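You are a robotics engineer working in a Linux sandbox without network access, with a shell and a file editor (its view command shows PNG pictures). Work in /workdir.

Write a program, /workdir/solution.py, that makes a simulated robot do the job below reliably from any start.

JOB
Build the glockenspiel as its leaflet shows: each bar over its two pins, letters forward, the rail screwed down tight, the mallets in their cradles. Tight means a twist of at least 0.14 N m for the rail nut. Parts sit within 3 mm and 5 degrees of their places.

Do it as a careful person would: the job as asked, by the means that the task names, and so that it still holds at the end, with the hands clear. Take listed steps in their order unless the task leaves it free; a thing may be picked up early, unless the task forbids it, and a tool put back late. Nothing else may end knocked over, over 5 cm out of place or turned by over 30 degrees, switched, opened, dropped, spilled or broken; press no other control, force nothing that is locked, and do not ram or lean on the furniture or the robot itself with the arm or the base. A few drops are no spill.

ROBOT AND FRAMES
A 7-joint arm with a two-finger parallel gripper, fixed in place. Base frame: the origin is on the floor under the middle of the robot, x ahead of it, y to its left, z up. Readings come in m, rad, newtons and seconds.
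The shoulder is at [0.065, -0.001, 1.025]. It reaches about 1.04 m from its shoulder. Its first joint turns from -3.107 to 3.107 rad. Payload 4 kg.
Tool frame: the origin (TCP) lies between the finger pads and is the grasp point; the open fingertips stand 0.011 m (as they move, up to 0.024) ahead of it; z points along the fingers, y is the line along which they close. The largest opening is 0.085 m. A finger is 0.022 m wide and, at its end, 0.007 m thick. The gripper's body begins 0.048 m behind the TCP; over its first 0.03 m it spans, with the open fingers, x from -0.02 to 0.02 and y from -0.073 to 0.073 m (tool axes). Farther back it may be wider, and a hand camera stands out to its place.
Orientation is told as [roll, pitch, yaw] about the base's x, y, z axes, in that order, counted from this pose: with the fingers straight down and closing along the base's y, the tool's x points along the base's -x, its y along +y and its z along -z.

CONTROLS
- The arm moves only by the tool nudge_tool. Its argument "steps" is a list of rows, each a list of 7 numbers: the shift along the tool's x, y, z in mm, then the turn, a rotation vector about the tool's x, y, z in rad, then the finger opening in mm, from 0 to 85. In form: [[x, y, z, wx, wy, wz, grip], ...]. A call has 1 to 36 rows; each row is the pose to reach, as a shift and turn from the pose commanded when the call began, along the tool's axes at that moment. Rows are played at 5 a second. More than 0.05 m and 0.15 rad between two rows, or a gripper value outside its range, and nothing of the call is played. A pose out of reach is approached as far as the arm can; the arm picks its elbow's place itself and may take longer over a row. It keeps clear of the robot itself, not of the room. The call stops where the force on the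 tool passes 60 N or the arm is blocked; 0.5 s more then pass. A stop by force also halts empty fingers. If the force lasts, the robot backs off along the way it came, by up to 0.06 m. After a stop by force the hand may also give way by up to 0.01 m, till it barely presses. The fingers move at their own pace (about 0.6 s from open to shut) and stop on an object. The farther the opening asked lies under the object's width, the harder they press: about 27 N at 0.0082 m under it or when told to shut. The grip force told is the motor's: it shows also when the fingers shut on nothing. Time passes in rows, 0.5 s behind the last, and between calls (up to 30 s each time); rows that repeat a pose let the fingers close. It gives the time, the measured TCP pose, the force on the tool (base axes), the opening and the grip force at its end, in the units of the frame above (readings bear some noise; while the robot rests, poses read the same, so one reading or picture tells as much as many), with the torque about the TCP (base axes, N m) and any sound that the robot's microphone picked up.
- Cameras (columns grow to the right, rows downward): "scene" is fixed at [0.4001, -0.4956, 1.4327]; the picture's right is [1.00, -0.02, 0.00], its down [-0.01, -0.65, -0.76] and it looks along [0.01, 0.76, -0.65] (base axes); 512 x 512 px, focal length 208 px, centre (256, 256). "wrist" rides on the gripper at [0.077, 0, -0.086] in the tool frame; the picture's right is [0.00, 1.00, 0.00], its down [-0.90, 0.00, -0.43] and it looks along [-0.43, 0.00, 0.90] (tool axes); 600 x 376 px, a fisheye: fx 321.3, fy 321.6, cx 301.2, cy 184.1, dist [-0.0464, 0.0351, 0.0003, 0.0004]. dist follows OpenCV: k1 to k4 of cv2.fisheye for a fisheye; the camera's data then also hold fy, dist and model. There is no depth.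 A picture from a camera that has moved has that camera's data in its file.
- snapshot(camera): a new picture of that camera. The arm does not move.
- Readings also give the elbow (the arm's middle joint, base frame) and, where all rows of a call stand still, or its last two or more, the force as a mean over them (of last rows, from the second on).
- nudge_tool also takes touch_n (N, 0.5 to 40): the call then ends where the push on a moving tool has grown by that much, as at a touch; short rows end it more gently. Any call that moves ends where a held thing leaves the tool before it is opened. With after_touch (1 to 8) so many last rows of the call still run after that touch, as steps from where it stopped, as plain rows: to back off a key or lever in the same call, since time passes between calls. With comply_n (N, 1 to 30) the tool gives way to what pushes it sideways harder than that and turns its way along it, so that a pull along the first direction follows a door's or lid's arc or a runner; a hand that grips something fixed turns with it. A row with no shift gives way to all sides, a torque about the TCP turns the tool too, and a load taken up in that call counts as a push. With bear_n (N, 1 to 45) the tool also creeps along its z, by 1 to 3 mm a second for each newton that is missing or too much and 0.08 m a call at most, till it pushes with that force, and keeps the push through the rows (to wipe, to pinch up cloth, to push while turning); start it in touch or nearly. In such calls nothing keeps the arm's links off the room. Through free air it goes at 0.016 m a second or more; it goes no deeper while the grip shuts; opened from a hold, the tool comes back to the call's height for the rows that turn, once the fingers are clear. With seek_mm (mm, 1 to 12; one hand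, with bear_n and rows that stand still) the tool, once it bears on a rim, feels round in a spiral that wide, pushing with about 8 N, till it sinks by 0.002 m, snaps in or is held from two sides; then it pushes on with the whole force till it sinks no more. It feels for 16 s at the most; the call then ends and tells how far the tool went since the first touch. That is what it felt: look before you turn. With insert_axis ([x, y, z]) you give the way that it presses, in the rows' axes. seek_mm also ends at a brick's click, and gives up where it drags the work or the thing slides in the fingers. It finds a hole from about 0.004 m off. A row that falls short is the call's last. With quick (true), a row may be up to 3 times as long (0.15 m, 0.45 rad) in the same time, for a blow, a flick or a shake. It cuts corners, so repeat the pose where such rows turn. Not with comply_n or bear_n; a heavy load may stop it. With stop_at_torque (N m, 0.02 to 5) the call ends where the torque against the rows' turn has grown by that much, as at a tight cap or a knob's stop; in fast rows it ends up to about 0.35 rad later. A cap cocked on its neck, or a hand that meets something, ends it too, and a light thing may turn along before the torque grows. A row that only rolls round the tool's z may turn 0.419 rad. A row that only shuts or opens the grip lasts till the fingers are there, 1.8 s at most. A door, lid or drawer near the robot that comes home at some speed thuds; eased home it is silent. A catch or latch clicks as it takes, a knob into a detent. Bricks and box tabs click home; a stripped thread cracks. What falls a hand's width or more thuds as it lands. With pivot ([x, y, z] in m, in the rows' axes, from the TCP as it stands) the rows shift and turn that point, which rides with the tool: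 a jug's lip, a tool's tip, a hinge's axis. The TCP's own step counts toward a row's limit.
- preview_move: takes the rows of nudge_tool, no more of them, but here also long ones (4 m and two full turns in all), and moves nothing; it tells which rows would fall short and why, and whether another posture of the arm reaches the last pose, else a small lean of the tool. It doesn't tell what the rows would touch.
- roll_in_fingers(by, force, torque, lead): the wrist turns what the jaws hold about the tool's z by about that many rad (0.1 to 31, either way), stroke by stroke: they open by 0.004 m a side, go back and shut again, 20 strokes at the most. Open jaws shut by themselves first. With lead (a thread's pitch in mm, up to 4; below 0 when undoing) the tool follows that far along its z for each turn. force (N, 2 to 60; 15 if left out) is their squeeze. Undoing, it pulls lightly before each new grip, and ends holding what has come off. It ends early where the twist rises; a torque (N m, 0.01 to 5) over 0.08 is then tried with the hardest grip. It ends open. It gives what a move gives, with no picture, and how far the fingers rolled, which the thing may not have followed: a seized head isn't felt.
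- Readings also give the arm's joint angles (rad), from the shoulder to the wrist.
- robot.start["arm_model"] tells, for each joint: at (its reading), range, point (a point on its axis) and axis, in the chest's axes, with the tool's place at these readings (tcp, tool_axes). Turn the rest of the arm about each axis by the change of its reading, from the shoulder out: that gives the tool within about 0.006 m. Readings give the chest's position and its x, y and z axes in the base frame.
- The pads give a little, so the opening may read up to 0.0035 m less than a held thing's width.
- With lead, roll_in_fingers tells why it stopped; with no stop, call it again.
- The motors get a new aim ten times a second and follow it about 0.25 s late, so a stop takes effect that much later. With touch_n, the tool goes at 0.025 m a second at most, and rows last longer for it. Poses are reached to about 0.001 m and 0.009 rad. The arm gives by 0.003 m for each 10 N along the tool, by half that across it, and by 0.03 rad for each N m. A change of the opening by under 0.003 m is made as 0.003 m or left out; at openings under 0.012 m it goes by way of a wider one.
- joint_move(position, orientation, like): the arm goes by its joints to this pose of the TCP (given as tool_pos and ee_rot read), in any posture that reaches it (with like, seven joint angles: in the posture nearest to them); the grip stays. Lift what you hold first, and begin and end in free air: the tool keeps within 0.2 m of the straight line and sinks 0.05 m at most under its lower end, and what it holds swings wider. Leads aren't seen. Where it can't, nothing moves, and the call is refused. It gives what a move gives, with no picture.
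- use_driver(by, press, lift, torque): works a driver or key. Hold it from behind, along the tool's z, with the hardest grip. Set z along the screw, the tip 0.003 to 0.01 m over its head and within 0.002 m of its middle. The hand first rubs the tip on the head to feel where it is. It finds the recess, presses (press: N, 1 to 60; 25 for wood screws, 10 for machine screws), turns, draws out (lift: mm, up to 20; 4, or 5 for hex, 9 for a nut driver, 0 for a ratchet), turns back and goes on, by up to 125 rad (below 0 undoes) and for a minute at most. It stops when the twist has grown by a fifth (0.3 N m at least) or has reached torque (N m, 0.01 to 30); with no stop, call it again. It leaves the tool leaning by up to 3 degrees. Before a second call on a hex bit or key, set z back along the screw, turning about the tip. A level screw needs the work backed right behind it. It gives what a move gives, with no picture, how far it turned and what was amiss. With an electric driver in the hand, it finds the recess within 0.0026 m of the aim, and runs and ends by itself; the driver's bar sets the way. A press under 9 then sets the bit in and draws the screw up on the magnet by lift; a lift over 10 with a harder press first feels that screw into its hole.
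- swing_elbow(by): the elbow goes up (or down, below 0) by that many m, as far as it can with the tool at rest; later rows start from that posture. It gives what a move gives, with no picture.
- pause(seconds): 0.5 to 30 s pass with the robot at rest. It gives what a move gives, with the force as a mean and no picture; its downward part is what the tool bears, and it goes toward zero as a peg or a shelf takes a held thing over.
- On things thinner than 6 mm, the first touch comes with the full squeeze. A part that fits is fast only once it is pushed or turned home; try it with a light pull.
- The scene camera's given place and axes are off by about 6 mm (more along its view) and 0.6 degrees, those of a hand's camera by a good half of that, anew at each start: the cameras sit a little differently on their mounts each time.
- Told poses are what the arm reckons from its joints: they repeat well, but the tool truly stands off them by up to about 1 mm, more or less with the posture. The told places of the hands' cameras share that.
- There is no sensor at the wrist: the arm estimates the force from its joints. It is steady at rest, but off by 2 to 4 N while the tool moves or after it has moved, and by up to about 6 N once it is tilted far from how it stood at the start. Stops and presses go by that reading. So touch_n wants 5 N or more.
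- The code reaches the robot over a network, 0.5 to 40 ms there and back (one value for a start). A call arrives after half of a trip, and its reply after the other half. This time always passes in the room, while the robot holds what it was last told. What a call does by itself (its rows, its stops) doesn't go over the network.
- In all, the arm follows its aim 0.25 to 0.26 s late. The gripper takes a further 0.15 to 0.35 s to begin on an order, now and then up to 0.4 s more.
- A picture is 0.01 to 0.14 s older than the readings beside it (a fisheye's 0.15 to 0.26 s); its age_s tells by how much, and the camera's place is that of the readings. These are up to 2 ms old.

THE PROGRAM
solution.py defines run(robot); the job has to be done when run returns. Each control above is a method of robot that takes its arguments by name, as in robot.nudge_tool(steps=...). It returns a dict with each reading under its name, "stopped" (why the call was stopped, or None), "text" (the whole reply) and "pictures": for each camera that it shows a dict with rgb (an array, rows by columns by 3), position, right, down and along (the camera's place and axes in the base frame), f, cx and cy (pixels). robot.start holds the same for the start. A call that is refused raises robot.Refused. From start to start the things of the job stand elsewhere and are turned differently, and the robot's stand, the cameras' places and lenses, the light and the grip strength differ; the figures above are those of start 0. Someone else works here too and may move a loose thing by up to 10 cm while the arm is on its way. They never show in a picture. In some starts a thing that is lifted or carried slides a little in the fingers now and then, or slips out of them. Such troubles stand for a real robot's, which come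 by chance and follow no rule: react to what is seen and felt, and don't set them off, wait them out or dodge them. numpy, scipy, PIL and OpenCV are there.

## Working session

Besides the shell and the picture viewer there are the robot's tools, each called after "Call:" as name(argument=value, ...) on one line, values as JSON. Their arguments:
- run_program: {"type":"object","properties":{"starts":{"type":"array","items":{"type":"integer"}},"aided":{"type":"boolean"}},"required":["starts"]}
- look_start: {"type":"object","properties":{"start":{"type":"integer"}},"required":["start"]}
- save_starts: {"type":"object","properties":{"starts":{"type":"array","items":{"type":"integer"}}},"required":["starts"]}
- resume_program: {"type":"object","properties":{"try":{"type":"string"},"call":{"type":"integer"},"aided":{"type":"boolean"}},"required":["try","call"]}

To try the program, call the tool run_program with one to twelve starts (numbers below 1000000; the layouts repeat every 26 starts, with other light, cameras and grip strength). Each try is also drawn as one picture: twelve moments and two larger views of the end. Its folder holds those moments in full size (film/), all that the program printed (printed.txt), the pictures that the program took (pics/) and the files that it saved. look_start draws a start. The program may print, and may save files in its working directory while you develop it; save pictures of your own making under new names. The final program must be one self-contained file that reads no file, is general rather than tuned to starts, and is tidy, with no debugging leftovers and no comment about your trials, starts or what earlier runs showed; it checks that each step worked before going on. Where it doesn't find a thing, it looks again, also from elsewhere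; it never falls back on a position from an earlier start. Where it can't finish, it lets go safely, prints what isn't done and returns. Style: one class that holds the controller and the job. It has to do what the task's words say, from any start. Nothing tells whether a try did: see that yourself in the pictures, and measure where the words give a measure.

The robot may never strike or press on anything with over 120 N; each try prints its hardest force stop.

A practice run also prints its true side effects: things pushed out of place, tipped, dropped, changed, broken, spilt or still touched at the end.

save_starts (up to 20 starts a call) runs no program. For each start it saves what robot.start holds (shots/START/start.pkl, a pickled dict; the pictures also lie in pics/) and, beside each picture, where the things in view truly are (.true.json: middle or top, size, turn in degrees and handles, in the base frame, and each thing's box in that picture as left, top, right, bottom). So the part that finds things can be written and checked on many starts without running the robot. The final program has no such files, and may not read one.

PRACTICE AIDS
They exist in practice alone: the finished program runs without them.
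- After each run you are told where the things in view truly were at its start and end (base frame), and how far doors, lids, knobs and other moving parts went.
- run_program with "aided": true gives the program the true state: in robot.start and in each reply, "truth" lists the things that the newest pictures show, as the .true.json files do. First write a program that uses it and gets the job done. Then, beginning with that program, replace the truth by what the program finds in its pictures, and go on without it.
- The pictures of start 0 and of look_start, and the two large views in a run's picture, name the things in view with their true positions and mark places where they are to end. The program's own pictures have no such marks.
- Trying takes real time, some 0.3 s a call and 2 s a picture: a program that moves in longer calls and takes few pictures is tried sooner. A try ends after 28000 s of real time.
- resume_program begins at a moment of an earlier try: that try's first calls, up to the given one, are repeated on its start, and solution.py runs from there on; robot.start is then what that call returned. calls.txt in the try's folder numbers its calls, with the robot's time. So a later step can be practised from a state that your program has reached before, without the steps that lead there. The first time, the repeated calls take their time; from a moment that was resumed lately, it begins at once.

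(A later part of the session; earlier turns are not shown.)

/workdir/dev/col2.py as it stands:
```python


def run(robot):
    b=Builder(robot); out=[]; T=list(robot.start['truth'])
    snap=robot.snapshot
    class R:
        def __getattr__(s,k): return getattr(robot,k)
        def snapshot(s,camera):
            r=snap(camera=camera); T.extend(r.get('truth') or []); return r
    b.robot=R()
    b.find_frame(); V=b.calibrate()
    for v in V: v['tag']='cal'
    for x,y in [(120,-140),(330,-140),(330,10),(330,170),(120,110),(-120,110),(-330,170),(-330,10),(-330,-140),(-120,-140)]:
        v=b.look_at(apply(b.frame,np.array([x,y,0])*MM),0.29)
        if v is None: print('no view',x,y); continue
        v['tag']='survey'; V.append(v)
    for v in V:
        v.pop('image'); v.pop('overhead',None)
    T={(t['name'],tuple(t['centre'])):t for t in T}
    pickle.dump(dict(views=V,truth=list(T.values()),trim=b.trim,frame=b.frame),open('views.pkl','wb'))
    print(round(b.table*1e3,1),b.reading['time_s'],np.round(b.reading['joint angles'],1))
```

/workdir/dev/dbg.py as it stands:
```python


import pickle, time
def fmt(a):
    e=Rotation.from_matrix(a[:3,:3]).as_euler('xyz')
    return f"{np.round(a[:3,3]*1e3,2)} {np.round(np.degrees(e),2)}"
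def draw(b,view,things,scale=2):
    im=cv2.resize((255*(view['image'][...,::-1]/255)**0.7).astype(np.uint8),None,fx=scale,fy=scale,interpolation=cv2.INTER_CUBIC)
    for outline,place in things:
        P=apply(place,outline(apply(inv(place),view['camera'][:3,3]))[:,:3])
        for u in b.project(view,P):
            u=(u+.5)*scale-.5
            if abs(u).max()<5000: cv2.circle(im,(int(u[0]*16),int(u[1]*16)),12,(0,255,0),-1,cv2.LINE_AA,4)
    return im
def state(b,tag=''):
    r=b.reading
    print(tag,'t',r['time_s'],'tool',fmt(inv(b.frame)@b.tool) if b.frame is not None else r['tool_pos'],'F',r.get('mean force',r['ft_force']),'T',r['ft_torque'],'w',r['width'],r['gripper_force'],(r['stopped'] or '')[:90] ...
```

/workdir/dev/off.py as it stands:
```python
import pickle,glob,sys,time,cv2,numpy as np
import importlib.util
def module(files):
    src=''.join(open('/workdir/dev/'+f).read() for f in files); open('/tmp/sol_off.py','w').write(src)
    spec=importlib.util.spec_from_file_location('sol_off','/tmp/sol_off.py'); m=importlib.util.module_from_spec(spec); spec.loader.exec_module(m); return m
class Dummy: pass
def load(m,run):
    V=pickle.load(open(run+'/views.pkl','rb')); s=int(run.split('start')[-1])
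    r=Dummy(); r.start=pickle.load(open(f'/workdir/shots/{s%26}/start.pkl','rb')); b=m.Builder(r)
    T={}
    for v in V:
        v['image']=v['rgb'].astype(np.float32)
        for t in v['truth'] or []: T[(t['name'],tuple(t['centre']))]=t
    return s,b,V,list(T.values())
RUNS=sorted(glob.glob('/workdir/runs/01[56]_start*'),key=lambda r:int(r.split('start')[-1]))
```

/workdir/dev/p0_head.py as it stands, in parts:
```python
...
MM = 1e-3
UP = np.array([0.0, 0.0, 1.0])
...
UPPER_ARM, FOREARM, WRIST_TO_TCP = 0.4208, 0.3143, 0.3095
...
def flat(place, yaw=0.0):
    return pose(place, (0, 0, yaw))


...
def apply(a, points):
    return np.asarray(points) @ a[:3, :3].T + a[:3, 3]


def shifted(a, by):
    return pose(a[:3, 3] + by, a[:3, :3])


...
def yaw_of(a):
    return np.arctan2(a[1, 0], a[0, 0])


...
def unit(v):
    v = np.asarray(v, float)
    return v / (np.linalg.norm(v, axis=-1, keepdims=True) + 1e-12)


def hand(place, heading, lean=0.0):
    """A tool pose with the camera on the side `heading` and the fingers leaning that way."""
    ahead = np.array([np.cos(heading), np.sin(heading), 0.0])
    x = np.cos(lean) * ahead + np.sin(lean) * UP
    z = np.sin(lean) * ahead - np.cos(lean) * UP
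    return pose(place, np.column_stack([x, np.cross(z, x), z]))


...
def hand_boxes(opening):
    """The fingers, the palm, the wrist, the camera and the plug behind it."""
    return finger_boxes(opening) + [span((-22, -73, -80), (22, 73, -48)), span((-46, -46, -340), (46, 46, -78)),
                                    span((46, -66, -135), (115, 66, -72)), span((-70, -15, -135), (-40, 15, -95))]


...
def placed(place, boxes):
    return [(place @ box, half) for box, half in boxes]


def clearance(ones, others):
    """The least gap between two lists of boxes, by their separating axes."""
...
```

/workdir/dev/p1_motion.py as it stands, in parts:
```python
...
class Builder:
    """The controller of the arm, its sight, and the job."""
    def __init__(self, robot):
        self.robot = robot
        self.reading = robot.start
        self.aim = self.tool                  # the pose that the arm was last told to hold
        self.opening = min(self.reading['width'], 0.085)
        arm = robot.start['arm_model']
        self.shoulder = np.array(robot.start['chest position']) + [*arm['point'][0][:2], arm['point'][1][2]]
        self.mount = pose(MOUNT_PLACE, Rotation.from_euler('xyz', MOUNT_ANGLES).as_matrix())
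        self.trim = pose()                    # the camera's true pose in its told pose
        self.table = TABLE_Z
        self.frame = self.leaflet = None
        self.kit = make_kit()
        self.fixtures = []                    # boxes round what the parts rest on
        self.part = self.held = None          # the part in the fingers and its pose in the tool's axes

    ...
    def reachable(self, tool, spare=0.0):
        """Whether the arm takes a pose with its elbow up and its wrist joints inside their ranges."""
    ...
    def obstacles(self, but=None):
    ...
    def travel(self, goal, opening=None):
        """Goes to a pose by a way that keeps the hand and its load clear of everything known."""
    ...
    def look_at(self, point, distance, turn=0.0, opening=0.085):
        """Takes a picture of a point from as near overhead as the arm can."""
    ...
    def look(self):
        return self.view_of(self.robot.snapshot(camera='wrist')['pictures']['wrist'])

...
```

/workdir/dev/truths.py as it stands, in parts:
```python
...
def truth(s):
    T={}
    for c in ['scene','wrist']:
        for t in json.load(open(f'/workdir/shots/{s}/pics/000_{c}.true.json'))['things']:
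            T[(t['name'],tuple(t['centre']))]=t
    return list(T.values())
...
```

Call:
run_program(starts=[24,2], aided=true)

```text
start 24: the program crashed; ended at 17 s after 9 calls; force stops 0; side effects: none; picture: runs/017_start24/film.png
truly, at the start (base frame, m): glockenspiel frame middle [0.591, 0.456, 0.756], turned -48.0 degrees; tone bar middle [0.291, 0.537, 0.742], turned -44.0 degrees; tone bar middle [0.803, 0.112, 0.742], turned -44.0 degrees; tone bar middle [0.69, 0.22, 0.742], turned -44.0 degrees; tone bar middle [0.216, 0.61, 0.742], turned -44.0 degrees; tone bar middle [0.727, 0.184, 0.742], turned -44.0 degrees; tone bar middle [0.329, 0.501, 0.742], turned -44.0 degrees; tone bar middle [0.765, 0.148, 0.742], turned -44.0 degrees; tone bar middle [0.254, 0.573, 0.742], turned -44.0 degrees; keeper rail middle [0.472, 0.305, 0.729], turned -51.0 degrees; mallet middle [0.4, 0.683, 0.744], turned -44.0 degrees; mallet middle [0.874, 0.294, 0.744], turned -44.0 degrees; rail nut middle [0.449, 0.368, 0.731], turned -1.0 degrees; rail nut middle [0.591, 0.139, 0.731], turned 59.0 degrees
truly, at the end (base frame, m): glockenspiel frame middle [0.591, 0.456, 0.756], turned -48.0 degrees; tone bar middle [0.291, 0.537, 0.742], turned -44.0 degrees; tone bar middle [0.803, 0.112, 0.742], turned -44.0 degrees; tone bar middle [0.69, 0.22, 0.742], turned -44.0 degrees; tone bar middle [0.216, 0.61, 0.742], turned -44.0 degrees; tone bar middle [0.727, 0.184, 0.742], turned -44.0 degrees; tone bar middle [0.329, 0.501, 0.742], turned -44.0 degrees; tone bar middle [0.765, 0.148, 0.742], turned -44.0 degrees; tone bar middle [0.254, 0.573, 0.742], turned -44.0 degrees; keeper rail middle [0.472, 0.305, 0.729], turned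 -51.0 degrees; mallet middle [0.4, 0.683, 0.744], turned -44.0 degrees; mallet middle [0.874, 0.294, 0.744], turned -44.0 degrees; rail nut middle [0.449, 0.368, 0.731], turned -1.0 degrees; rail nut middle [0.591, 0.139, 0.731], turned 59.0 degrees; glockenspiel leaflet middle [0.73, 0.639, 0.858], turned -45.0 degrees; parts rest middle [0.788, 0.21, 0.738], turned -44.0 degrees
Traceback (most recent call last):
  File "solution.py", line 706, in run
    b.find_frame(); V=b.calibrate()
                      ~~~~~~~~~~~^^
  File "solution.py", line 660, in calibrate
    self.travel(shifted(tool, -self.frame[:3, 1] * max(0, self.stretch(tool) - 0.71)))
    ~~~~~~~~~~~^^^^^^^^^^^^^^^^^^^^^^^^^^^^^^^^^^^^^^^^^^^^^^^^^^^^^^^^^^^^^^^^^^^^^^^
  File "solution.py", line 440, in travel
    raise Setback('no clear way for the hand')
<run_path>.Setback: no clear way for the hand

start 2: the program crashed; ended at 16 s after 9 calls; force stops 0; side effects: none; picture: runs/017_start2/film.png
truly, at the start (base frame, m): glockenspiel frame middle [0.464, 0.327, 0.756], turned -49.0 degrees; tone bar middle [0.189, 0.451, 0.742], turned -45.0 degrees; tone bar middle [0.647, -0.009, 0.742], turned -45.0 degrees; tone bar middle [0.536, 0.101, 0.742], turned -45.0 degrees; tone bar middle [0.116, 0.525, 0.742], turned -45.0 degrees; tone bar middle [0.573, 0.065, 0.742], turned -45.0 degrees; tone bar middle [0.226, 0.414, 0.742], turned -45.0 degrees; tone bar middle [0.61, 0.028, 0.742], turned -45.0 degrees; tone bar middle [0.153, 0.488, 0.742], turned -45.0 degrees; keeper rail middle [0.359, 0.207, 0.729], turned -46.0 degrees; mallet middle [0.302, 0.594, 0.744], turned -45.0 degrees; mallet middle [0.721, 0.172, 0.744], turned -45.0 degrees; rail nut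 middle [0.185, 0.585, 0.736], turned 146.0 degrees; rail nut middle [0.394, 0.114, 0.731], turned 77.0 degrees; parts rest middle [0.214, 0.512, 0.738], turned -45.0 degrees; glockenspiel leaflet middle [0.637, 0.522, 0.858], turned -45.0 degrees
truly, at the end (base frame, m): glockenspiel frame middle [0.464, 0.327, 0.756], turned -49.0 degrees; tone bar middle [0.189, 0.451, 0.742], turned -45.0 degrees; tone bar middle [0.647, -0.009, 0.742], turned -45.0 degrees; tone bar middle [0.536, 0.101, 0.742], turned -45.0 degrees; tone bar middle [0.116, 0.525, 0.742], turned -45.0 degrees; tone bar middle [0.573, 0.065, 0.742], turned -45.0 degrees; tone bar middle [0.226, 0.414, 0.742], turned -45.0 degrees; tone bar middle [0.61, 0.028, 0.742], turned -45.0 degrees; tone bar middle [0.153, 0.488, 0.742], turned -45.0 degrees; keeper rail middle [0.359, 0.207, 0.729], turned -46.0 degrees; mallet middle [0.302, 0.594, 0.744], turned -45.0 degrees; mallet middle [0.721, 0.172, 0.744], turned -45.0 degrees; glockenspiel leaflet middle [0.637, 0.522, 0.858], turned -45.0 degrees; parts rest middle [0.634, 0.089, 0.738], turned -45.0 degrees; parts rest middle [0.214, 0.512, 0.738], turned -45.0 degrees
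Traceback (most recent call last):
  File "solution.py", line 706, in run
    b.find_frame(); V=b.calibrate()
                      ~~~~~~~~~~~^^
  File "solution.py", line 660, in calibrate
    self.travel(shifted(tool, -self.frame[:3, 1] * max(0, self.stretch(tool) - 0.71)))
    ~~~~~~~~~~~^^^^^^^^^^^^^^^^^^^^^^^^^^^^^^^^^^^^^^^^^^^^^^^^^^^^^^^^^^^^^^^^^^^^^^^
  File "solution.py", line 440, in travel
    raise Setback('no clear way for the hand')
<run_path>.Setback: no clear way for the hand
```

```bash
cd /workdir/dev; cat > t_plan.py <<'E'
from off import *
m=module(['p0_head.py','p1_motion.py','p2_find.py','p3_cal.py','dbg.py']); globals().update({k:v for k,v in vars(m).items() if not k.startswith('__')})
from truths import truth
def j6(b,tool):
    stretch, ahead = b.stretch(tool), unit(tool[:3, 3] - WRIST_TO_TCP * tool[:3, 2] - b.shoulder)
    side = unit(np.cross(UP, ahead))
    bend = np.arccos(min(1, (FOREARM ** 2 + stretch ** 2 - UPPER_ARM ** 2) / (2 * FOREARM * stretch)))
    hinge = np.cross(np.cos(bend) * ahead + np.sin(bend) * np.cross(side, ahead), tool[:3, 2])
    return round(stretch,3),round(hinge@side,2)
for s in (2,24,12):
    r=Dummy(); r.start=pickle.load(open(f'/workdir/shots/{s}/start.pkl','rb')); b=Builder(r)
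    t=[t for t in truth(s) if t['name']=='glockenspiel frame'][0]; b.frame=flat((*t['centre'][:2],0.725),np.radians(t['yaw']))
    print(j6(b,b.tool),r.start['joint angles'])
    for eye, turn, lean in (((0, 60, 270), 0, 0.1), ((0, 40, 200), 0, 0.3), ((-40, 40, 200), 1.2, 0),((0, -30, 200), 0, 0.6), ((40, 40, 200), -1.2, 0)):
        tool = hand((0, 0, 0), yaw_of(b.frame) + np.pi / 2 + turn, lean)
        tool = shifted(tool, apply(b.frame, np.array(eye) * MM) - (tool @ b.mount)[:3, 3])
        print(s,j6(b,tool),b.reachable(tool),round(clearance(placed(tool,hand_boxes(0.085)),b.obstacles()),3))
E
python t_plan.py; cat ../runs/017_start24/calls.txt | cut -c1-150
```

```text
(np.float64(0.529), np.float64(0.94)) [0.775, 0.38, -0.124, 1.555, 0.049, 1.21, 2.234]
2 (np.float64(0.515), np.float64(0.77)) True 0.109
2 (np.float64(0.43), np.float64(0.31)) True 0.039
2 (np.float64(0.548), np.float64(0.8)) True 0.059
2 (np.float64(0.304), np.float64(-0.38)) False 0.038
2 (np.float64(0.546), np.float64(0.8)) True 0.059
(np.float64(0.606), np.float64(1.0)) [0.469, 0.45, -0.199, 1.211, 0.087, 1.487, 2.484]
24 (np.float64(0.687), np.float64(0.97)) True 0.109
24 (np.float64(0.608), np.float64(0.66)) True 0.039
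24 (np.float64(0.724), np.float64(1.0)) True 0.059
24 (np.float64(0.483), np.float64(0.02)) False 0.038
24 (np.float64(0.723), np.float64(1.0)) True 0.059
(np.float64(0.549), np.float64(0.99)) [2.217, -0.756, 1.442, 1.503, 0.757, 1.707, 2.45]
12 (np.float64(0.55), np.float64(0.82)) True 0.109
12 (np.float64(0.477), np.float64(0.44)) True 0.039
12 (np.float64(0.591), np.float64(0.86)) True 0.059
12 (np.float64(0.38), np.float64(-0.05)) False 0.038
12 (np.float64(0.562), np.float64(0.82)) True 0.059
1 7.7 s joint_move
2 8.8 s nudge_tool
3 8.8 s snapshot
4 12.1 s nudge_tool
5 12.1 s snapshot
6 13.8 s nudge_tool
7 13.8 s snapshot
8 17.2 s nudge_tool
9 17.2 s snapshot
```

```bash
cd /workdir/dev; python - <<'E'
s=open('p3_cal.py').read()
s=s.replace('''(((0, 60, 270), 0, 0.1), ((0, 40, 200), 0, 0.3), ((-40, 40, 200), 1.2, 0),
                                ((0, -30, 200), 0, 0.6), ((40, 40, 200), -1.2, 0)):''','''(((0, 60, 270), 0, 0.1), ((-40, 40, 200), 1.2, 0), ((10, 30, 205), 1.45, 0.55),
                                ((0, 60, 190), 0, 0), ((-10, 30, 205), -1.45, 0.55), ((40, 40, 200), -1.2, 0)):''')
s=s.replace("-self.frame[:3, 1] * max(0, self.stretch(tool) - 0.71)","-1.2 * self.frame[:3, 1] * max(0, self.stretch(tool) - 0.71)")
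open('p3_cal.py','w').write(s)
E
cat > t_plan.py <<'E'
from off import *
m=module(['p0_head.py','p1_motion.py','p2_find.py','p3_cal.py','dbg.py']); globals().update({k:v for k,v in vars(m).items() if not k.startswith('__')})
from truths import truth
for s in range(26):
    r=Dummy(); r.start=pickle.load(open(f'/workdir/shots/{s}/start.pkl','rb')); b=Builder(r)
    t=[t for t in truth(s) if t['name']=='glockenspiel frame'][0]; b.frame=flat((*t['centre'][:2],0.725),np.radians(t['yaw']))
    def play(poses,opening=None,**k):
        b.aim=poses[-1]; b.opening=opening or b.opening; b.n+=len(poses)
    b.play=play; b.look=lambda:1; b.n=0; t0=time.time()
    b.aim=hand(b.shoulder+[0.45*np.cos(.5),0.45*np.sin(.5),0.03],.5,0.65); out=[]
    for eye, turn, lean in (((0, 60, 270), 0, 0.1), ((-40, 40, 200), 1.2, 0), ((10, 30, 205), 1.45, 0.55),((0, 60, 190), 0, 0), ((-10, 30, 205), -1.45, 0.55), ((40, 40, 200), -1.2, 0)):
        tool = hand((0, 0, 0), yaw_of(b.frame) + np.pi / 2 + turn, lean)
        tool = shifted(tool, apply(b.frame, np.array(eye) * MM) - (tool @ b.mount)[:3, 3])
        try: b.travel(shifted(tool, -1.2*b.frame[:3, 1] * max(0, b.stretch(tool) - 0.71)))
        except Setback as e: out.append((eye,b.reachable(tool)))
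    for x,y in [(120,-140),(330,-140),(330,10),(330,170),(120,110),(-120,110),(-330,170),(-330,10),(-330,-140),(-120,-140)]:
        try:
            if b.look_at(apply(b.frame,np.array([x,y,0])*MM),0.29) is None: out.append((x,y,'none'))
        except Setback as e: out.append((x,y))
    if out or s<2: print(s,out,b.n,round(time.time()-t0,1))
E
python t_plan.py
```

```text
0 [] 145 0.1
1 [] 143 0.1
```

```bash
cd /workdir/dev; cat > mk.sh <<'E'
#!/bin/bash
# mk.sh extra files... : builds solution.py
cd /workdir/dev
(cat p0_head.py; echo; echo; cat p1_motion.py; echo; for f in p2_find.py p3_cal.py "$@"; do cat $f; echo; done) > ../solution.py
python -c "import ast;ast.parse(open('/workdir/solution.py').read())"
E
chmod +x mk.sh; ./mk.sh dbg.py col2.py
```

```text
(no output)
```

Call:
run_program(starts=[26,27,28,29,30,31,32,33,34,35,36,37], aided=true)

```text
start 26: the program ran to its end; ended at 45 s after 35 calls; force stops 0; side effects: none; picture: runs/018_start26/film.png
truly, at the start (base frame, m): glockenspiel frame middle [0.569, 0.305, 0.756], turned -45.0 degrees; tone bar middle [0.301, 0.427, 0.742], turned -46.0 degrees; tone bar middle [0.763, -0.037, 0.742], turned -41.0 degrees; tone bar middle [0.645, 0.065, 0.742], turned -41.0 degrees; tone bar middle [0.229, 0.502, 0.742], turned -46.0 degrees; tone bar middle [0.684, 0.031, 0.742], turned -41.0 degrees; tone bar middle [0.337, 0.389, 0.742], turned -46.0 degrees; tone bar middle [0.724, -0.003, 0.742], turned -41.0 degrees; tone bar middle [0.265, 0.464, 0.742], turned -46.0 degrees; keeper rail middle [0.43, 0.184, 0.729], turned -48.0 degrees; mallet middle [0.416, 0.568, 0.744], turned -46.0 degrees; mallet middle [0.825, 0.148, 0.744], turned -41.0 degrees; rail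 nut middle [0.323, 0.537, 0.736], turned -44.0 degrees; parts rest middle [0.327, 0.487, 0.738], turned -46.0 degrees; c six piano key middle [0.086, 0.676, 0.794], turned to -0.0 degrees (shut 0.0, open 3.0); b five piano key middle [0.064, 0.684, 0.794], turned to -0.0 degrees (shut 0.0, open 3.0)
truly, at the end (base frame, m): glockenspiel frame middle [0.569, 0.305, 0.756], turned -45.0 degrees; tone bar middle [0.301, 0.427, 0.742], turned -46.0 degrees; tone bar middle [0.763, -0.037, 0.742], turned -41.0 degrees; tone bar middle [0.645, 0.065, 0.742], turned -41.0 degrees; tone bar middle [0.229, 0.502, 0.742], turned -46.0 degrees; tone bar middle [0.684, 0.031, 0.742], turned -41.0 degrees; tone bar middle [0.337, 0.389, 0.742], turned -46.0 degrees; tone bar middle [0.724, -0.003, 0.742], turned -41.0 degrees; tone bar middle [0.265, 0.464, 0.742], turned -46.0 degrees; keeper rail middle [0.43, 0.184, 0.729], turned -48.0 degrees; mallet middle [0.416, 0.568, 0.744], turned -46.0 degrees; mallet middle [0.825, 0.148, 0.744], turned -41.0 degrees; rail nut middle [0.323, 0.537, 0.736], turned -44.0 degrees; parts rest middle [0.327, 0.487, 0.738], turned -46.0 degrees; glockenspiel leaflet middle [0.752, 0.436, 0.858], turned -45.0 degrees
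truly, parts that move: c six piano key turns from 0 (shut) to 3 (open) degrees: -0 at the start, -0 to -0 on the way, -0 at the end; b five piano key turns from 0 (shut) to 3 (open) degrees: -0 at the start, -0 to -0 on the way, -0 at the end; a sharp five piano key turns from 0 (shut) to 3 (open) degrees: -0 at the start, -0 to -0 on the way, -0 at the end
725.2 45.0 [ 1.3  0.3  0.4  2.2  0.4  0.4 -1.1]

start 27: the program ran to its end; ended at 46 s after 35 calls; force stops 0; side effects: none; picture: runs/018_start27/film.png
truly, at the start (base frame, m): glockenspiel frame middle [0.561, 0.367, 0.756], turned -46.0 degrees; tone bar middle [0.317, 0.499, 0.742], turned -45.0 degrees; tone bar middle [0.767, 0.063, 0.742], turned -46.0 degrees; tone bar middle [0.659, 0.176, 0.742], turned -46.0 degrees; tone bar middle [0.243, 0.572, 0.742], turned -45.0 degrees; tone bar middle [0.695, 0.138, 0.742], turned -46.0 degrees; tone bar middle [0.354, 0.462, 0.742], turned -45.0 degrees; tone bar middle [0.731, 0.1, 0.742], turned -46.0 degrees; tone bar middle [0.28, 0.535, 0.742], turned -45.0 degrees; keeper rail middle [0.451, 0.254, 0.729], turned -45.0 degrees; mallet middle [0.427, 0.643, 0.744], turned -45.0 degrees; mallet middle [0.846, 0.241, 0.744], turned -46.0 degrees; rail nut middle [0.341, 0.308, 0.731], turned -34.0 degrees; rail nut middle [0.501, 0.235, 0.731], turned -133.0 degrees; parts rest middle [0.34, 0.56, 0.738], turned -45.0 degrees
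truly, at the end (base frame, m): glockenspiel frame middle [0.561, 0.367, 0.756], turned -46.0 degrees; tone bar middle [0.317, 0.499, 0.742], turned -45.0 degrees; tone bar middle [0.767, 0.063, 0.742], turned -46.0 degrees; tone bar middle [0.659, 0.176, 0.742], turned -46.0 degrees; tone bar middle [0.243, 0.572, 0.742], turned -45.0 degrees; tone bar middle [0.695, 0.138, 0.742], turned -46.0 degrees; tone bar middle [0.354, 0.462, 0.742], turned -45.0 degrees; tone bar middle [0.731, 0.1, 0.742], turned -46.0 degrees; tone bar middle [0.28, 0.535, 0.742], turned -45.0 degrees; keeper rail middle [0.451, 0.254, 0.729], turned -45.0 degrees; mallet middle [0.427, 0.643, 0.744], turned -45.0 degrees; mallet middle [0.846, 0.241, 0.744], turned -46.0 degrees; rail nut middle [0.341, 0.308, 0.731], turned -34.0 degrees; rail nut middle [0.501, 0.235, 0.731], turned -133.0 degrees; parts rest middle [0.34, 0.56, 0.738], turned -45.0 degrees
truly, parts that move: c six piano key turns from 0 (shut) to 3 (open) degrees: -0 at the start, -0 to -0 on the way, -0 at the end; a sharp five piano key turns from 0 (shut) to 3 (open) degrees: -0 at the start, -0 to -0 on the way, -0 at the end; g sharp five piano key turns from 0 (shut) to 3 (open) degrees: -0 at the start, -0 to -0 on the way, -0 at the end; b five piano key turns from 0 (shut) to 3 (open) degrees: -0 at the start, -0 to -0 on the way, -0 at the end
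725.7 45.5 [ 0.8  0.3 -0.1  2.2  0.2  0.3 -0.3]

start 28: the program ran to its end; ended at 47 s after 35 calls; force stops 0; side effects: none; picture: runs/018_start28/film.png
truly, at the start (base frame, m): glockenspiel frame middle [0.464, 0.327, 0.756], turned -49.0 degrees; tone bar middle [0.189, 0.451, 0.742], turned -45.0 degrees; tone bar middle [0.647, -0.009, 0.742], turned -45.0 degrees; tone bar middle [0.536, 0.101, 0.742], turned -45.0 degrees; tone bar middle [0.116, 0.525, 0.742], turned -45.0 degrees; tone bar middle [0.573, 0.065, 0.742], turned -45.0 degrees; tone bar middle [0.226, 0.414, 0.742], turned -45.0 degrees; tone bar middle [0.61, 0.028, 0.742], turned -45.0 degrees; tone bar middle [0.153, 0.488, 0.742], turned -45.0 degrees; keeper rail middle [0.359, 0.207, 0.729], turned -46.0 degrees; mallet middle [0.302, 0.594, 0.744], turned -45.0 degrees; mallet middle [0.721, 0.172, 0.744], turned -45.0 degrees; rail nut middle [0.185, 0.585, 0.736], turned 146.0 degrees; rail nut middle [0.394, 0.114, 0.731], turned 77.0 degrees; parts rest middle [0.634, 0.089, 0.738], turned -45.0 degrees; glockenspiel leaflet middle [0.638, 0.522, 0.858], turned -45.0 degrees
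truly, at the end (base frame, m): glockenspiel frame middle [0.464, 0.327, 0.756], turned -49.0 degrees; tone bar middle [0.189, 0.451, 0.742], turned -45.0 degrees; tone bar middle [0.647, -0.009, 0.742], turned -45.0 degrees; tone bar middle [0.536, 0.101, 0.742], turned -45.0 degrees; tone bar middle [0.116, 0.525, 0.742], turned -45.0 degrees; tone bar middle [0.573, 0.065, 0.742], turned -45.0 degrees; tone bar middle [0.226, 0.414, 0.742], turned -45.0 degrees; tone bar middle [0.61, 0.028, 0.742], turned -45.0 degrees; tone bar middle [0.153, 0.488, 0.742], turned -45.0 degrees; keeper rail middle [0.359, 0.207, 0.729], turned -46.0 degrees; mallet middle [0.302, 0.594, 0.744], turned -45.0 degrees; mallet middle [0.721, 0.172, 0.744], turned -45.0 degrees; rail nut middle [0.185, 0.585, 0.736], turned 146.0 degrees; rail nut middle [0.394, 0.114, 0.731], turned 77.0 degrees; parts rest middle [0.214, 0.512, 0.738], turned -45.0 degrees; glockenspiel leaflet middle [0.638, 0.522, 0.858], turned -45.0 degrees
truly, parts that move: c six piano key turns from 0 (shut) to 3 (open) degrees: -0 at the start, -0 to -0 on the way, -0 at the end
725.9 47.4 [ 1.4  0.2  0.1  2.3  0.6  0.5 -1.3]

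start 29: the program crashed; ended at 36 s after 22 calls; force stops 0; side effects: none; picture: runs/018_start29/film.png
truly, at the start (base frame, m): glockenspiel frame middle [0.598, 0.407, 0.756], turned -50.0 degrees; tone bar middle [0.354, 0.538, 0.742], turned -44.0 degrees; tone bar middle [0.788, 0.056, 0.742], turned -42.0 degrees; tone bar middle [0.672, 0.161, 0.742], turned -42.0 degrees; tone bar middle [0.28, 0.611, 0.742], turned -44.0 degrees; tone bar middle [0.711, 0.126, 0.742], turned -42.0 degrees; tone bar middle [0.391, 0.501, 0.742], turned -44.0 degrees; tone bar middle [0.75, 0.091, 0.742], turned -42.0 degrees; tone bar middle [0.317, 0.574, 0.742], turned -44.0 degrees; keeper rail middle [0.479, 0.284, 0.729], turned -45.0 degrees; mallet middle [0.464, 0.682, 0.744], turned -44.0 degrees; mallet middle [0.854, 0.24, 0.744], turned -42.0 degrees; rail nut middle [0.366, 0.667, 0.736], turned 82.0 degrees; rail nut middle [0.517, 0.195, 0.731], turned -135.0 degrees
truly, at the end (base frame, m): glockenspiel frame middle [0.598, 0.407, 0.756], turned -50.0 degrees; tone bar middle [0.354, 0.538, 0.742], turned -44.0 degrees; tone bar middle [0.788, 0.056, 0.742], turned -42.0 degrees; tone bar middle [0.672, 0.161, 0.742], turned -42.0 degrees; tone bar middle [0.28, 0.611, 0.742], turned -44.0 degrees; tone bar middle [0.711, 0.126, 0.742], turned -42.0 degrees; tone bar middle [0.391, 0.501, 0.742], turned -44.0 degrees; tone bar middle [0.75, 0.091, 0.742], turned -42.0 degrees; tone bar middle [0.317, 0.574, 0.742], turned -44.0 degrees; keeper rail middle [0.479, 0.284, 0.729], turned -45.0 degrees; mallet middle [0.464, 0.682, 0.744], turned -44.0 degrees; mallet middle [0.854, 0.24, 0.744], turned -42.0 degrees; rail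 nut middle [0.366, 0.667, 0.736], turned 82.0 degrees; parts rest middle [0.77, 0.153, 0.738], turned -42.0 degrees; patch lead middle [1.044, 0.108, 0.728]; patch lead middle [0.984, 0.048, 0.728]
Traceback (most recent call last):
  File "solution.py", line 713, in run
    v=b.look_at(apply(b.frame,np.array([x,y,0])*MM),0.29)
  File "solution.py", line 452, in look_at
    self.travel(tool, opening)
    ~~~~~~~~~~~^^^^^^^^^^^^^^^
  File "solution.py", line 438, in travel
    raise Setback(f'the arm stopped on its way: {why}')
<run_path>.Setback: the arm stopped on its way: fell short

start 30: the program crashed; ended at 41 s after 28 calls; force stops 0; side effects: none; picture: runs/018_start30/film.png
truly, at the start (base frame, m): glockenspiel frame middle [0.538, 0.326, 0.756], turned -41.0 degrees; tone bar middle [0.273, 0.468, 0.742], turned -46.0 degrees; tone bar middle [0.728, -0.032, 0.742], turned -47.0 degrees; tone bar middle [0.621, 0.082, 0.742], turned -47.0 degrees; tone bar middle [0.201, 0.543, 0.742], turned -46.0 degrees; tone bar middle [0.657, 0.044, 0.742], turned -47.0 degrees; tone bar middle [0.309, 0.43, 0.742], turned -46.0 degrees; tone bar middle [0.692, 0.006, 0.742], turned -47.0 degrees; tone bar middle [0.237, 0.506, 0.742], turned -46.0 degrees; keeper rail middle [0.388, 0.218, 0.729], turned -41.0 degrees; mallet middle [0.388, 0.609, 0.744], turned -46.0 degrees; mallet middle [0.809, 0.145, 0.744], turned -47.0 degrees; rail nut middle [0.311, 0.589, 0.736], turned 26.0 degrees; rail nut middle [0.533, 0.078, 0.731], turned -136.0 degrees; parts rest middle [0.718, 0.066, 0.738], turned -47.0 degrees
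truly, at the end (base frame, m): glockenspiel frame middle [0.538, 0.326, 0.756], turned -41.0 degrees; tone bar middle [0.273, 0.468, 0.742], turned -46.0 degrees; tone bar middle [0.728, -0.032, 0.742], turned -47.0 degrees; tone bar middle [0.621, 0.082, 0.742], turned -47.0 degrees; tone bar middle [0.201, 0.543, 0.742], turned -46.0 degrees; tone bar middle [0.657, 0.044, 0.742], turned -47.0 degrees; tone bar middle [0.309, 0.43, 0.742], turned -46.0 degrees; tone bar middle [0.692, 0.006, 0.742], turned -47.0 degrees; tone bar middle [0.237, 0.506, 0.742], turned -46.0 degrees; keeper rail middle [0.388, 0.218, 0.729], turned -41.0 degrees; mallet middle [0.388, 0.609, 0.744], turned -46.0 degrees; mallet middle [0.809, 0.145, 0.744], turned -47.0 degrees; rail nut middle [0.311, 0.589, 0.736], turned 26.0 degrees; rail nut middle [0.533, 0.078, 0.731], turned -136.0 degrees; parts rest middle [0.298, 0.528, 0.738], turned -46.0 degrees; c six piano key middle [0.051, 0.711, 0.794], turned to -0.0 degrees (shut 0.0, open 3.0)
truly, parts that move: c six piano key turns from 0 (shut) to 3 (open) degrees: -0 at the start, -0 to -0 on the way, -0 at the end
Traceback (most recent call last):
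  File "solution.py", line 713, in run
    v=b.look_at(apply(b.frame,np.array([x,y,0])*MM),0.29)
  File "solution.py", line 452, in look_at
    self.travel(tool, opening)
    ~~~~~~~~~~~^^^^^^^^^^^^^^^
  File "solution.py", line 438, in travel
    raise Setback(f'the arm stopped on its way: {why}')
<run_path>.Setback: the arm stopped on its way: fell short

start 31: the program ran to its end; ended at 48 s after 35 calls; force stops 0; side effects: none; picture: runs/018_start31/film.png
truly, at the start (base frame, m): glockenspiel frame middle [0.559, 0.364, 0.756], turned -45.0 degrees; tone bar middle [0.298, 0.502, 0.742], turned -47.0 degrees; tone bar middle [0.815, 0.044, 0.742], turned -46.0 degrees; tone bar middle [0.706, 0.156, 0.742], turned -46.0 degrees; tone bar middle [0.226, 0.578, 0.742], turned -47.0 degrees; tone bar middle [0.743, 0.119, 0.742], turned -46.0 degrees; tone bar middle [0.333, 0.464, 0.742], turned -47.0 degrees; tone bar middle [0.779, 0.082, 0.742], turned -46.0 degrees; tone bar middle [0.262, 0.54, 0.742], turned -47.0 degrees; keeper rail middle [0.427, 0.262, 0.729], turned 130.0 degrees; mallet middle [0.413, 0.642, 0.744], turned -47.0 degrees; mallet middle [0.893, 0.223, 0.744], turned -46.0 degrees; rail nut middle [0.315, 0.679, 0.736], turned 71.0 degrees
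truly, at the end (base frame, m): glockenspiel frame middle [0.559, 0.364, 0.756], turned -45.0 degrees; tone bar middle [0.298, 0.502, 0.742], turned -47.0 degrees; tone bar middle [0.815, 0.044, 0.742], turned -46.0 degrees; tone bar middle [0.706, 0.156, 0.742], turned -46.0 degrees; tone bar middle [0.226, 0.578, 0.742], turned -47.0 degrees; tone bar middle [0.743, 0.119, 0.742], turned -46.0 degrees; tone bar middle [0.333, 0.464, 0.742], turned -47.0 degrees; tone bar middle [0.779, 0.082, 0.742], turned -46.0 degrees; tone bar middle [0.262, 0.54, 0.742], turned -47.0 degrees; keeper rail middle [0.427, 0.262, 0.729], turned 130.0 degrees; mallet middle [0.413, 0.642, 0.744], turned -47.0 degrees; mallet middle [0.893, 0.223, 0.744], turned -46.0 degrees; rail nut middle [0.315, 0.679, 0.736], turned 71.0 degrees; rail nut middle [0.772, 0.298, 0.731], turned 154.0 degrees; parts rest middle [0.323, 0.562, 0.738], turned -47.0 degrees
truly, parts that move: c six piano key turns from 0 (shut) to 3 (open) degrees: -0 at the start, -0 to -0 on the way, -0 at the end
725.6 47.5 [ 1.2  0.3  0.2  2.1  0.4  0.5 -1.1]

start 32: the program ran to its end; ended at 45 s after 35 calls; force stops 0; side effects: none; picture: runs/018_start32/film.png
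truly, at the start (base frame, m): glockenspiel frame middle [0.538, 0.343, 0.756], turned -47.0 degrees; tone bar middle [0.26, 0.459, 0.742], turned -46.0 degrees; tone bar middle [0.759, -0.005, 0.742], turned -39.0 degrees; tone bar middle [0.638, 0.092, 0.742], turned -39.0 degrees; tone bar middle [0.187, 0.534, 0.742], turned -46.0 degrees; tone bar middle [0.678, 0.06, 0.742], turned -39.0 degrees; tone bar middle [0.296, 0.422, 0.742], turned -46.0 degrees; tone bar middle [0.719, 0.027, 0.742], turned -39.0 degrees; tone bar middle [0.223, 0.496, 0.742], turned -46.0 degrees; keeper rail middle [0.416, 0.204, 0.729], turned 127.0 degrees; mallet middle [0.373, 0.601, 0.744], turned -46.0 degrees; mallet middle [0.814, 0.182, 0.744], turned -39.0 degrees; rail nut middle [0.726, 0.188, 0.736], turned -121.0 degrees; parts rest middle [0.284, 0.52, 0.738], turned -46.0 degrees; c six piano key middle [0.051, 0.711, 0.794], turned to -0.0 degrees (shut 0.0, open 3.0); b five piano key middle [0.029, 0.719, 0.794], turned to -0.0 degrees (shut 0.0, open 3.0)
truly, at the end (base frame, m): glockenspiel frame middle [0.538, 0.343, 0.756], turned -47.0 degrees; tone bar middle [0.26, 0.459, 0.742], turned -46.0 degrees; tone bar middle [0.759, -0.005, 0.742], turned -39.0 degrees; tone bar middle [0.638, 0.092, 0.742], turned -39.0 degrees; tone bar middle [0.187, 0.534, 0.742], turned -46.0 degrees; tone bar middle [0.678, 0.06, 0.742], turned -39.0 degrees; tone bar middle [0.296, 0.422, 0.742], turned -46.0 degrees; tone bar middle [0.719, 0.027, 0.742], turned -39.0 degrees; tone bar middle [0.223, 0.496, 0.742], turned -46.0 degrees; keeper rail middle [0.416, 0.204, 0.729], turned 127.0 degrees; mallet middle [0.373, 0.601, 0.744], turned -46.0 degrees; mallet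 middle [0.814, 0.182, 0.744], turned -39.0 degrees; rail nut middle [0.459, 0.649, 0.731], turned 75.0 degrees; rail nut middle [0.726, 0.188, 0.736], turned -121.0 degrees; parts rest middle [0.284, 0.52, 0.738], turned -46.0 degrees
truly, parts that move: c six piano key turns from 0 (shut) to 3 (open) degrees: -0 at the start, -0 to -0 on the way, -0 at the end; b five piano key turns from 0 (shut) to 3 (open) degrees: -0 at the start, -0 to -0 on the way, -0 at the end
725.2 44.6 [ 1.3  0.3  0.3  2.2  0.4  0.4 -1.1]

start 33: the program ran to its end; ended at 46 s after 35 calls; force stops 0; side effects: none; picture: runs/018_start33/film.png
truly, at the start (base frame, m): glockenspiel frame middle [0.58, 0.255, 0.756], turned -43.0 degrees; tone bar middle [0.339, 0.382, 0.742], turned -42.0 degrees; tone bar middle [0.773, -0.084, 0.742], turned -57.0 degrees; tone bar middle [0.689, 0.047, 0.742], turned -57.0 degrees; tone bar middle [0.262, 0.451, 0.742], turned -42.0 degrees; tone bar middle [0.717, 0.003, 0.742], turned -57.0 degrees; tone bar middle [0.378, 0.347, 0.742], turned -42.0 degrees; tone bar middle [0.745, -0.04, 0.742], turned -57.0 degrees; tone bar middle [0.301, 0.416, 0.742], turned -42.0 degrees; keeper rail middle [0.48, 0.144, 0.729], turned -48.0 degrees; mallet middle [0.443, 0.531, 0.744], turned -42.0 degrees; mallet middle [0.885, 0.076, 0.744], turned -57.0 degrees; rail nut middle [0.473, 0.604, 0.731], turned 112.0 degrees; rail nut middle [0.51, 0.037, 0.731], turned 145.0 degrees; c six piano key middle [0.121, 0.64, 0.794], turned to -0.0 degrees (shut 0.0, open 3.0); b five piano key middle [0.099, 0.649, 0.794], turned to -0.0 degrees (shut 0.0, open 3.0)
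truly, at the end (base frame, m): glockenspiel frame middle [0.58, 0.255, 0.756], turned -43.0 degrees; tone bar middle [0.339, 0.382, 0.742], turned -42.0 degrees; tone bar middle [0.773, -0.084, 0.742], turned -57.0 degrees; tone bar middle [0.689, 0.047, 0.742], turned -57.0 degrees; tone bar middle [0.262, 0.451, 0.742], turned -42.0 degrees; tone bar middle [0.717, 0.003, 0.742], turned -57.0 degrees; tone bar middle [0.378, 0.347, 0.742], turned -42.0 degrees; tone bar middle [0.745, -0.04, 0.742], turned -57.0 degrees; tone bar middle [0.301, 0.416, 0.742], turned -42.0 degrees; keeper rail middle [0.48, 0.144, 0.729], turned -48.0 degrees; mallet middle [0.443, 0.531, 0.744], turned -42.0 degrees; mallet middle [0.885, 0.076, 0.744], turned -57.0 degrees; rail nut middle [0.473, 0.604, 0.731], turned 112.0 degrees; rail nut middle [0.51, 0.037, 0.731], turned 145.0 degrees; parts rest middle [0.36, 0.444, 0.738], turned -42.0 degrees
truly, parts that move: c six piano key turns from 0 (shut) to 3 (open) degrees: -0 at the start, -0 to -0 on the way, -0 at the end; b five piano key turns from 0 (shut) to 3 (open) degrees: -0 at the start, -0 to -0 on the way, -0 at the end; a sharp five piano key turns from 0 (shut) to 3 (open) degrees: -0 at the start, -0 to -0 on the way, -0 at the end
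725.1 46.4 [ 1.3  0.2  0.5  2.3  0.4  0.4 -1.1]

start 34: the program ran to its end; ended at 47 s after 35 calls; force stops 0; side effects: none; picture: runs/018_start34/film.png
truly, at the start (base frame, m): glockenspiel frame middle [0.655, 0.304, 0.756], turned -49.0 degrees; tone bar middle [0.381, 0.425, 0.742], turned -45.0 degrees; tone bar middle [0.835, -0.029, 0.742], turned -45.0 degrees; tone bar middle [0.725, 0.081, 0.742], turned -45.0 degrees; tone bar middle [0.308, 0.499, 0.742], turned -45.0 degrees; tone bar middle [0.762, 0.045, 0.742], turned -45.0 degrees; tone bar middle [0.418, 0.388, 0.742], turned -45.0 degrees; tone bar middle [0.798, 0.008, 0.742], turned -45.0 degrees; tone bar middle [0.344, 0.462, 0.742], turned -45.0 degrees; keeper rail middle [0.491, 0.171, 0.729], turned -47.0 degrees; mallet middle [0.493, 0.568, 0.744], turned -45.0 degrees; mallet middle [0.91, 0.151, 0.744], turned -45.0 degrees; rail nut middle [0.267, 0.511, 0.731], turned -71.0 degrees; parts rest middle [0.405, 0.486, 0.738], turned -45.0 degrees; c six piano key middle [0.157, 0.676, 0.794], turned to -0.0 degrees (shut 0.0, open 3.0); b five piano key middle [0.135, 0.684, 0.794], turned to -0.0 degrees (shut 0.0, open 3.0)
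truly, at the end (base frame, m): glockenspiel frame middle [0.655, 0.304, 0.756], turned -49.0 degrees; tone bar middle [0.381, 0.425, 0.742], turned -45.0 degrees; tone bar middle [0.835, -0.029, 0.742], turned -45.0 degrees; tone bar middle [0.725, 0.081, 0.742], turned -45.0 degrees; tone bar middle [0.308, 0.499, 0.742], turned -45.0 degrees; tone bar middle [0.762, 0.045, 0.742], turned -45.0 degrees; tone bar middle [0.418, 0.388, 0.742], turned -45.0 degrees; tone bar middle [0.798, 0.008, 0.742], turned -45.0 degrees; tone bar middle [0.344, 0.462, 0.742], turned -45.0 degrees; keeper rail middle [0.491, 0.171, 0.729], turned -47.0 degrees; mallet middle [0.493, 0.568, 0.744], turned -45.0 degrees; mallet middle [0.91, 0.151, 0.744], turned -45.0 degrees; rail nut middle [0.267, 0.511, 0.731], turned -71.0 degrees; rail nut middle [0.904, -0.034, 0.731], turned -125.0 degrees; parts rest middle [0.405, 0.486, 0.738], turned -45.0 degrees; glockenspiel leaflet middle [0.793, 0.504, 0.858], turned -45.0 degrees
truly, parts that move: c six piano key turns from 0 (shut) to 3 (open) degrees: -0 at the start, -0 to -0 on the way, -0 at the end; b five piano key turns from 0 (shut) to 3 (open) degrees: -0 at the start, -0 to -0 on the way, -0 at the end; a sharp five piano key turns from 0 (shut) to 3 (open) degrees: -0 at the start, -0 to -0 on the way, -0 at the end
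725.2 47.2 [ 0.4  0.4 -0.3  2.1  0.2  0.4 -0.1]

start 35: the program crashed; ended at 32 s after 18 calls; force stops 0; side effects: none; picture: runs/018_start35/film.png
truly, at the start (base frame, m): glockenspiel frame middle [0.612, 0.251, 0.756], turned -45.0 degrees; tone bar middle [0.334, 0.39, 0.742], turned -48.0 degrees; tone bar middle [0.785, -0.091, 0.742], turned -48.0 degrees; tone bar middle [0.681, 0.025, 0.742], turned -48.0 degrees; tone bar middle [0.264, 0.467, 0.742], turned -48.0 degrees; tone bar middle [0.716, -0.014, 0.742], turned -48.0 degrees; tone bar middle [0.369, 0.352, 0.742], turned -48.0 degrees; tone bar middle [0.751, -0.053, 0.742], turned -48.0 degrees; tone bar middle [0.299, 0.429, 0.742], turned -48.0 degrees; keeper rail middle [0.484, 0.145, 0.729], turned -43.0 degrees; mallet middle [0.452, 0.528, 0.744], turned -48.0 degrees; mallet middle [0.871, 0.084, 0.744], turned -48.0 degrees; rail nut middle [0.453, 0.126, 0.731], turned 131.0 degrees; rail nut middle [0.845, 0.054, 0.736], turned -66.0 degrees; parts rest middle [0.778, 0.007, 0.738], turned -48.0 degrees
truly, at the end (base frame, m): glockenspiel frame middle [0.612, 0.251, 0.756], turned -45.0 degrees; tone bar middle [0.334, 0.39, 0.742], turned -48.0 degrees; tone bar middle [0.785, -0.091, 0.742], turned -48.0 degrees; tone bar middle [0.681, 0.025, 0.742], turned -48.0 degrees; tone bar middle [0.264, 0.467, 0.742], turned -48.0 degrees; tone bar middle [0.716, -0.014, 0.742], turned -48.0 degrees; tone bar middle [0.369, 0.352, 0.742], turned -48.0 degrees; tone bar middle [0.751, -0.053, 0.742], turned -48.0 degrees; tone bar middle [0.299, 0.429, 0.742], turned -48.0 degrees; keeper rail middle [0.484, 0.145, 0.729], turned -43.0 degrees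; mallet middle [0.452, 0.528, 0.744], turned -48.0 degrees; mallet middle [0.871, 0.084, 0.744], turned -48.0 degrees; rail nut middle [0.453, 0.126, 0.731], turned 131.0 degrees; rail nut middle [0.845, 0.054, 0.736], turned -66.0 degrees; parts rest middle [0.778, 0.007, 0.738], turned -48.0 degrees; patch lead middle [0.863, -0.214, 0.728]
Traceback (most recent call last):
  File "solution.py", line 713, in run
    v=b.look_at(apply(b.frame,np.array([x,y,0])*MM),0.29)
  File "solution.py", line 452, in look_at
    self.travel(tool, opening)
    ~~~~~~~~~~~^^^^^^^^^^^^^^^
  File "solution.py", line 438, in travel
    raise Setback(f'the arm stopped on its way: {why}')
<run_path>.Setback: the arm stopped on its way: fell short

start 36: the program ran to its end; ended at 48 s after 35 calls; force stops 0; side effects: none; picture: runs/018_start36/film.png
truly, at the start (base frame, m): glockenspiel frame middle [0.544, 0.323, 0.756], turned -45.0 degrees; tone bar middle [0.281, 0.458, 0.742], turned -45.0 degrees; tone bar middle [0.746, 0.022, 0.742], turned -46.0 degrees; tone bar middle [0.637, 0.134, 0.742], turned -46.0 degrees; tone bar middle [0.207, 0.531, 0.742], turned -45.0 degrees; tone bar middle [0.674, 0.097, 0.742], turned -46.0 degrees; tone bar middle [0.318, 0.421, 0.742], turned -45.0 degrees; tone bar middle [0.71, 0.06, 0.742], turned -46.0 degrees; tone bar middle [0.244, 0.494, 0.742], turned -45.0 degrees; keeper rail middle [0.397, 0.191, 0.729], turned 131.0 degrees; mallet middle [0.392, 0.602, 0.744], turned -45.0 degrees; mallet middle [0.823, 0.202, 0.744], turned -46.0 degrees; rail nut middle [0.338, 0.32, 0.731], turned 145.0 degrees; patch lead middle [0.793, -0.143, 0.728]; parts rest middle [0.735, 0.12, 0.738], turned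 -46.0 degrees; patch lead middle [0.853, -0.082, 0.728]
truly, at the end (base frame, m): glockenspiel frame middle [0.544, 0.323, 0.756], turned -45.0 degrees; tone bar middle [0.281, 0.458, 0.742], turned -45.0 degrees; tone bar middle [0.746, 0.022, 0.742], turned -46.0 degrees; tone bar middle [0.637, 0.134, 0.742], turned -46.0 degrees; tone bar middle [0.207, 0.531, 0.742], turned -45.0 degrees; tone bar middle [0.674, 0.097, 0.742], turned -46.0 degrees; tone bar middle [0.318, 0.421, 0.742], turned -45.0 degrees; tone bar middle [0.71, 0.06, 0.742], turned -46.0 degrees; tone bar middle [0.244, 0.494, 0.742], turned -45.0 degrees; keeper rail middle [0.397, 0.191, 0.729], turned 131.0 degrees; mallet middle [0.392, 0.602, 0.744], turned -45.0 degrees; mallet middle [0.823, 0.202, 0.744], turned -46.0 degrees; rail nut middle [0.338, 0.32, 0.731], turned 145.0 degrees; rail nut middle [0.806, 0.154, 0.736], turned -119.0 degrees; parts rest middle [0.305, 0.519, 0.738], turned -45.0 degrees
truly, parts that move: c six piano key turns from 0 (shut) to 3 (open) degrees: -0 at the start, -0 to -0 on the way, -0 at the end; b five piano key turns from 0 (shut) to 3 (open) degrees: -0 at the start, -0 to -0 on the way, -0 at the end
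725.4 47.9 [ 1.4  0.2  0.4  2.2  0.4  0.4 -1.1]

start 37: the program ran to its end; ended at 47 s after 35 calls; force stops 0; side effects: none; picture: runs/018_start37/film.png
truly, at the start (base frame, m): glockenspiel frame middle [0.589, 0.305, 0.756], turned -47.0 degrees; tone bar middle [0.314, 0.43, 0.742], turned -45.0 degrees; tone bar middle [0.785, -0.053, 0.742], turned -46.0 degrees; tone bar middle [0.677, 0.059, 0.742], turned -46.0 degrees; tone bar middle [0.24, 0.503, 0.742], turned -45.0 degrees; tone bar middle [0.713, 0.022, 0.742], turned -46.0 degrees; tone bar middle [0.351, 0.393, 0.742], turned -45.0 degrees; tone bar middle [0.749, -0.015, 0.742], turned -46.0 degrees; tone bar middle [0.277, 0.467, 0.742], turned -45.0 degrees; keeper rail middle [0.487, 0.155, 0.729], turned -54.0 degrees; mallet middle [0.425, 0.574, 0.744], turned -45.0 degrees; mallet middle [0.863, 0.126, 0.744], turned -46.0 degrees; rail nut middle [0.18, 0.402, 0.731], turned 14.0 degrees; parts rest middle [0.774, 0.045, 0.738], turned -46.0 degrees; patch lead middle [0.828, -0.178, 0.728]; patch lead middle [0.888, -0.118, 0.728]
truly, at the end (base frame, m): glockenspiel frame middle [0.589, 0.305, 0.756], turned -47.0 degrees; tone bar middle [0.314, 0.43, 0.742], turned -45.0 degrees; tone bar middle [0.785, -0.053, 0.742], turned -46.0 degrees; tone bar middle [0.677, 0.059, 0.742], turned -46.0 degrees; tone bar middle [0.24, 0.503, 0.742], turned -45.0 degrees; tone bar middle [0.713, 0.022, 0.742], turned -46.0 degrees; tone bar middle [0.351, 0.393, 0.742], turned -45.0 degrees; tone bar middle [0.749, -0.015, 0.742], turned -46.0 degrees; tone bar middle [0.277, 0.467, 0.742], turned -45.0 degrees; keeper rail middle [0.487, 0.155, 0.729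], turned -54.0 degrees; mallet middle [0.425, 0.574, 0.744], turned -45.0 degrees; mallet middle [0.863, 0.126, 0.744], turned -46.0 degrees; rail nut middle [0.18, 0.402, 0.731], turned 14.0 degrees; rail nut middle [0.878, 0.221, 0.731], turned 93.0 degrees; parts rest middle [0.338, 0.491, 0.738], turned -45.0 degrees; glockenspiel leaflet middle [0.757, 0.474, 0.858], turned -46.0 degrees
truly, parts that move: a sharp five piano key turns from 0 (shut) to 3 (open) degrees: -0 at the start, -0 to -0 on the way, -0 at the end; c six piano key turns from 0 (shut) to 3 (open) degrees: -0 at the start, -0 to -0 on the way, -0 at the end
725.5 46.8 [ 1.2  0.3  0.4  2.2  0.4  0.4 -1. ]
```

```bash
cd /workdir/dev; ls ../runs/018_start29; tail -n 4 ../runs/018_start29/calls.txt; python - <<'E'
s=open('p1_motion.py').read()
s=s.replace("""                self.aim = self.tool
                return""","""                print('SHORT', round(distance, 4), round(angle, 3), np.round(self.reading['joint angles'], 2), self.reading['stopped'], round(self.stretch(part[-1]), 3)) if not self.reading['stopped'] else 0  # DEV
                self.aim = self.tool
                return""")
open('p1_motion.py','w').write(s)
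s=open('col2.py').read()
s=s.replace("""        v=b.look_at(apply(b.frame,np.array([x,y,0])*MM),0.29)
""","""        try: v=b.look_at(apply(b.frame,np.array([x,y,0])*MM),0.29)
        except Setback as e: print(x,y,b.reading['text'][-400:]); v=b.look()
""")
open('col2.py','w').write(s)
E
./mk.sh dbg.py col2.py
```

```text
calls.txt
film
film.png
pics
printed.txt
solution.py
19 32.4 s snapshot
20 34.3 s nudge_tool
21 34.3 s snapshot
22 36.1 s nudge_tool
```

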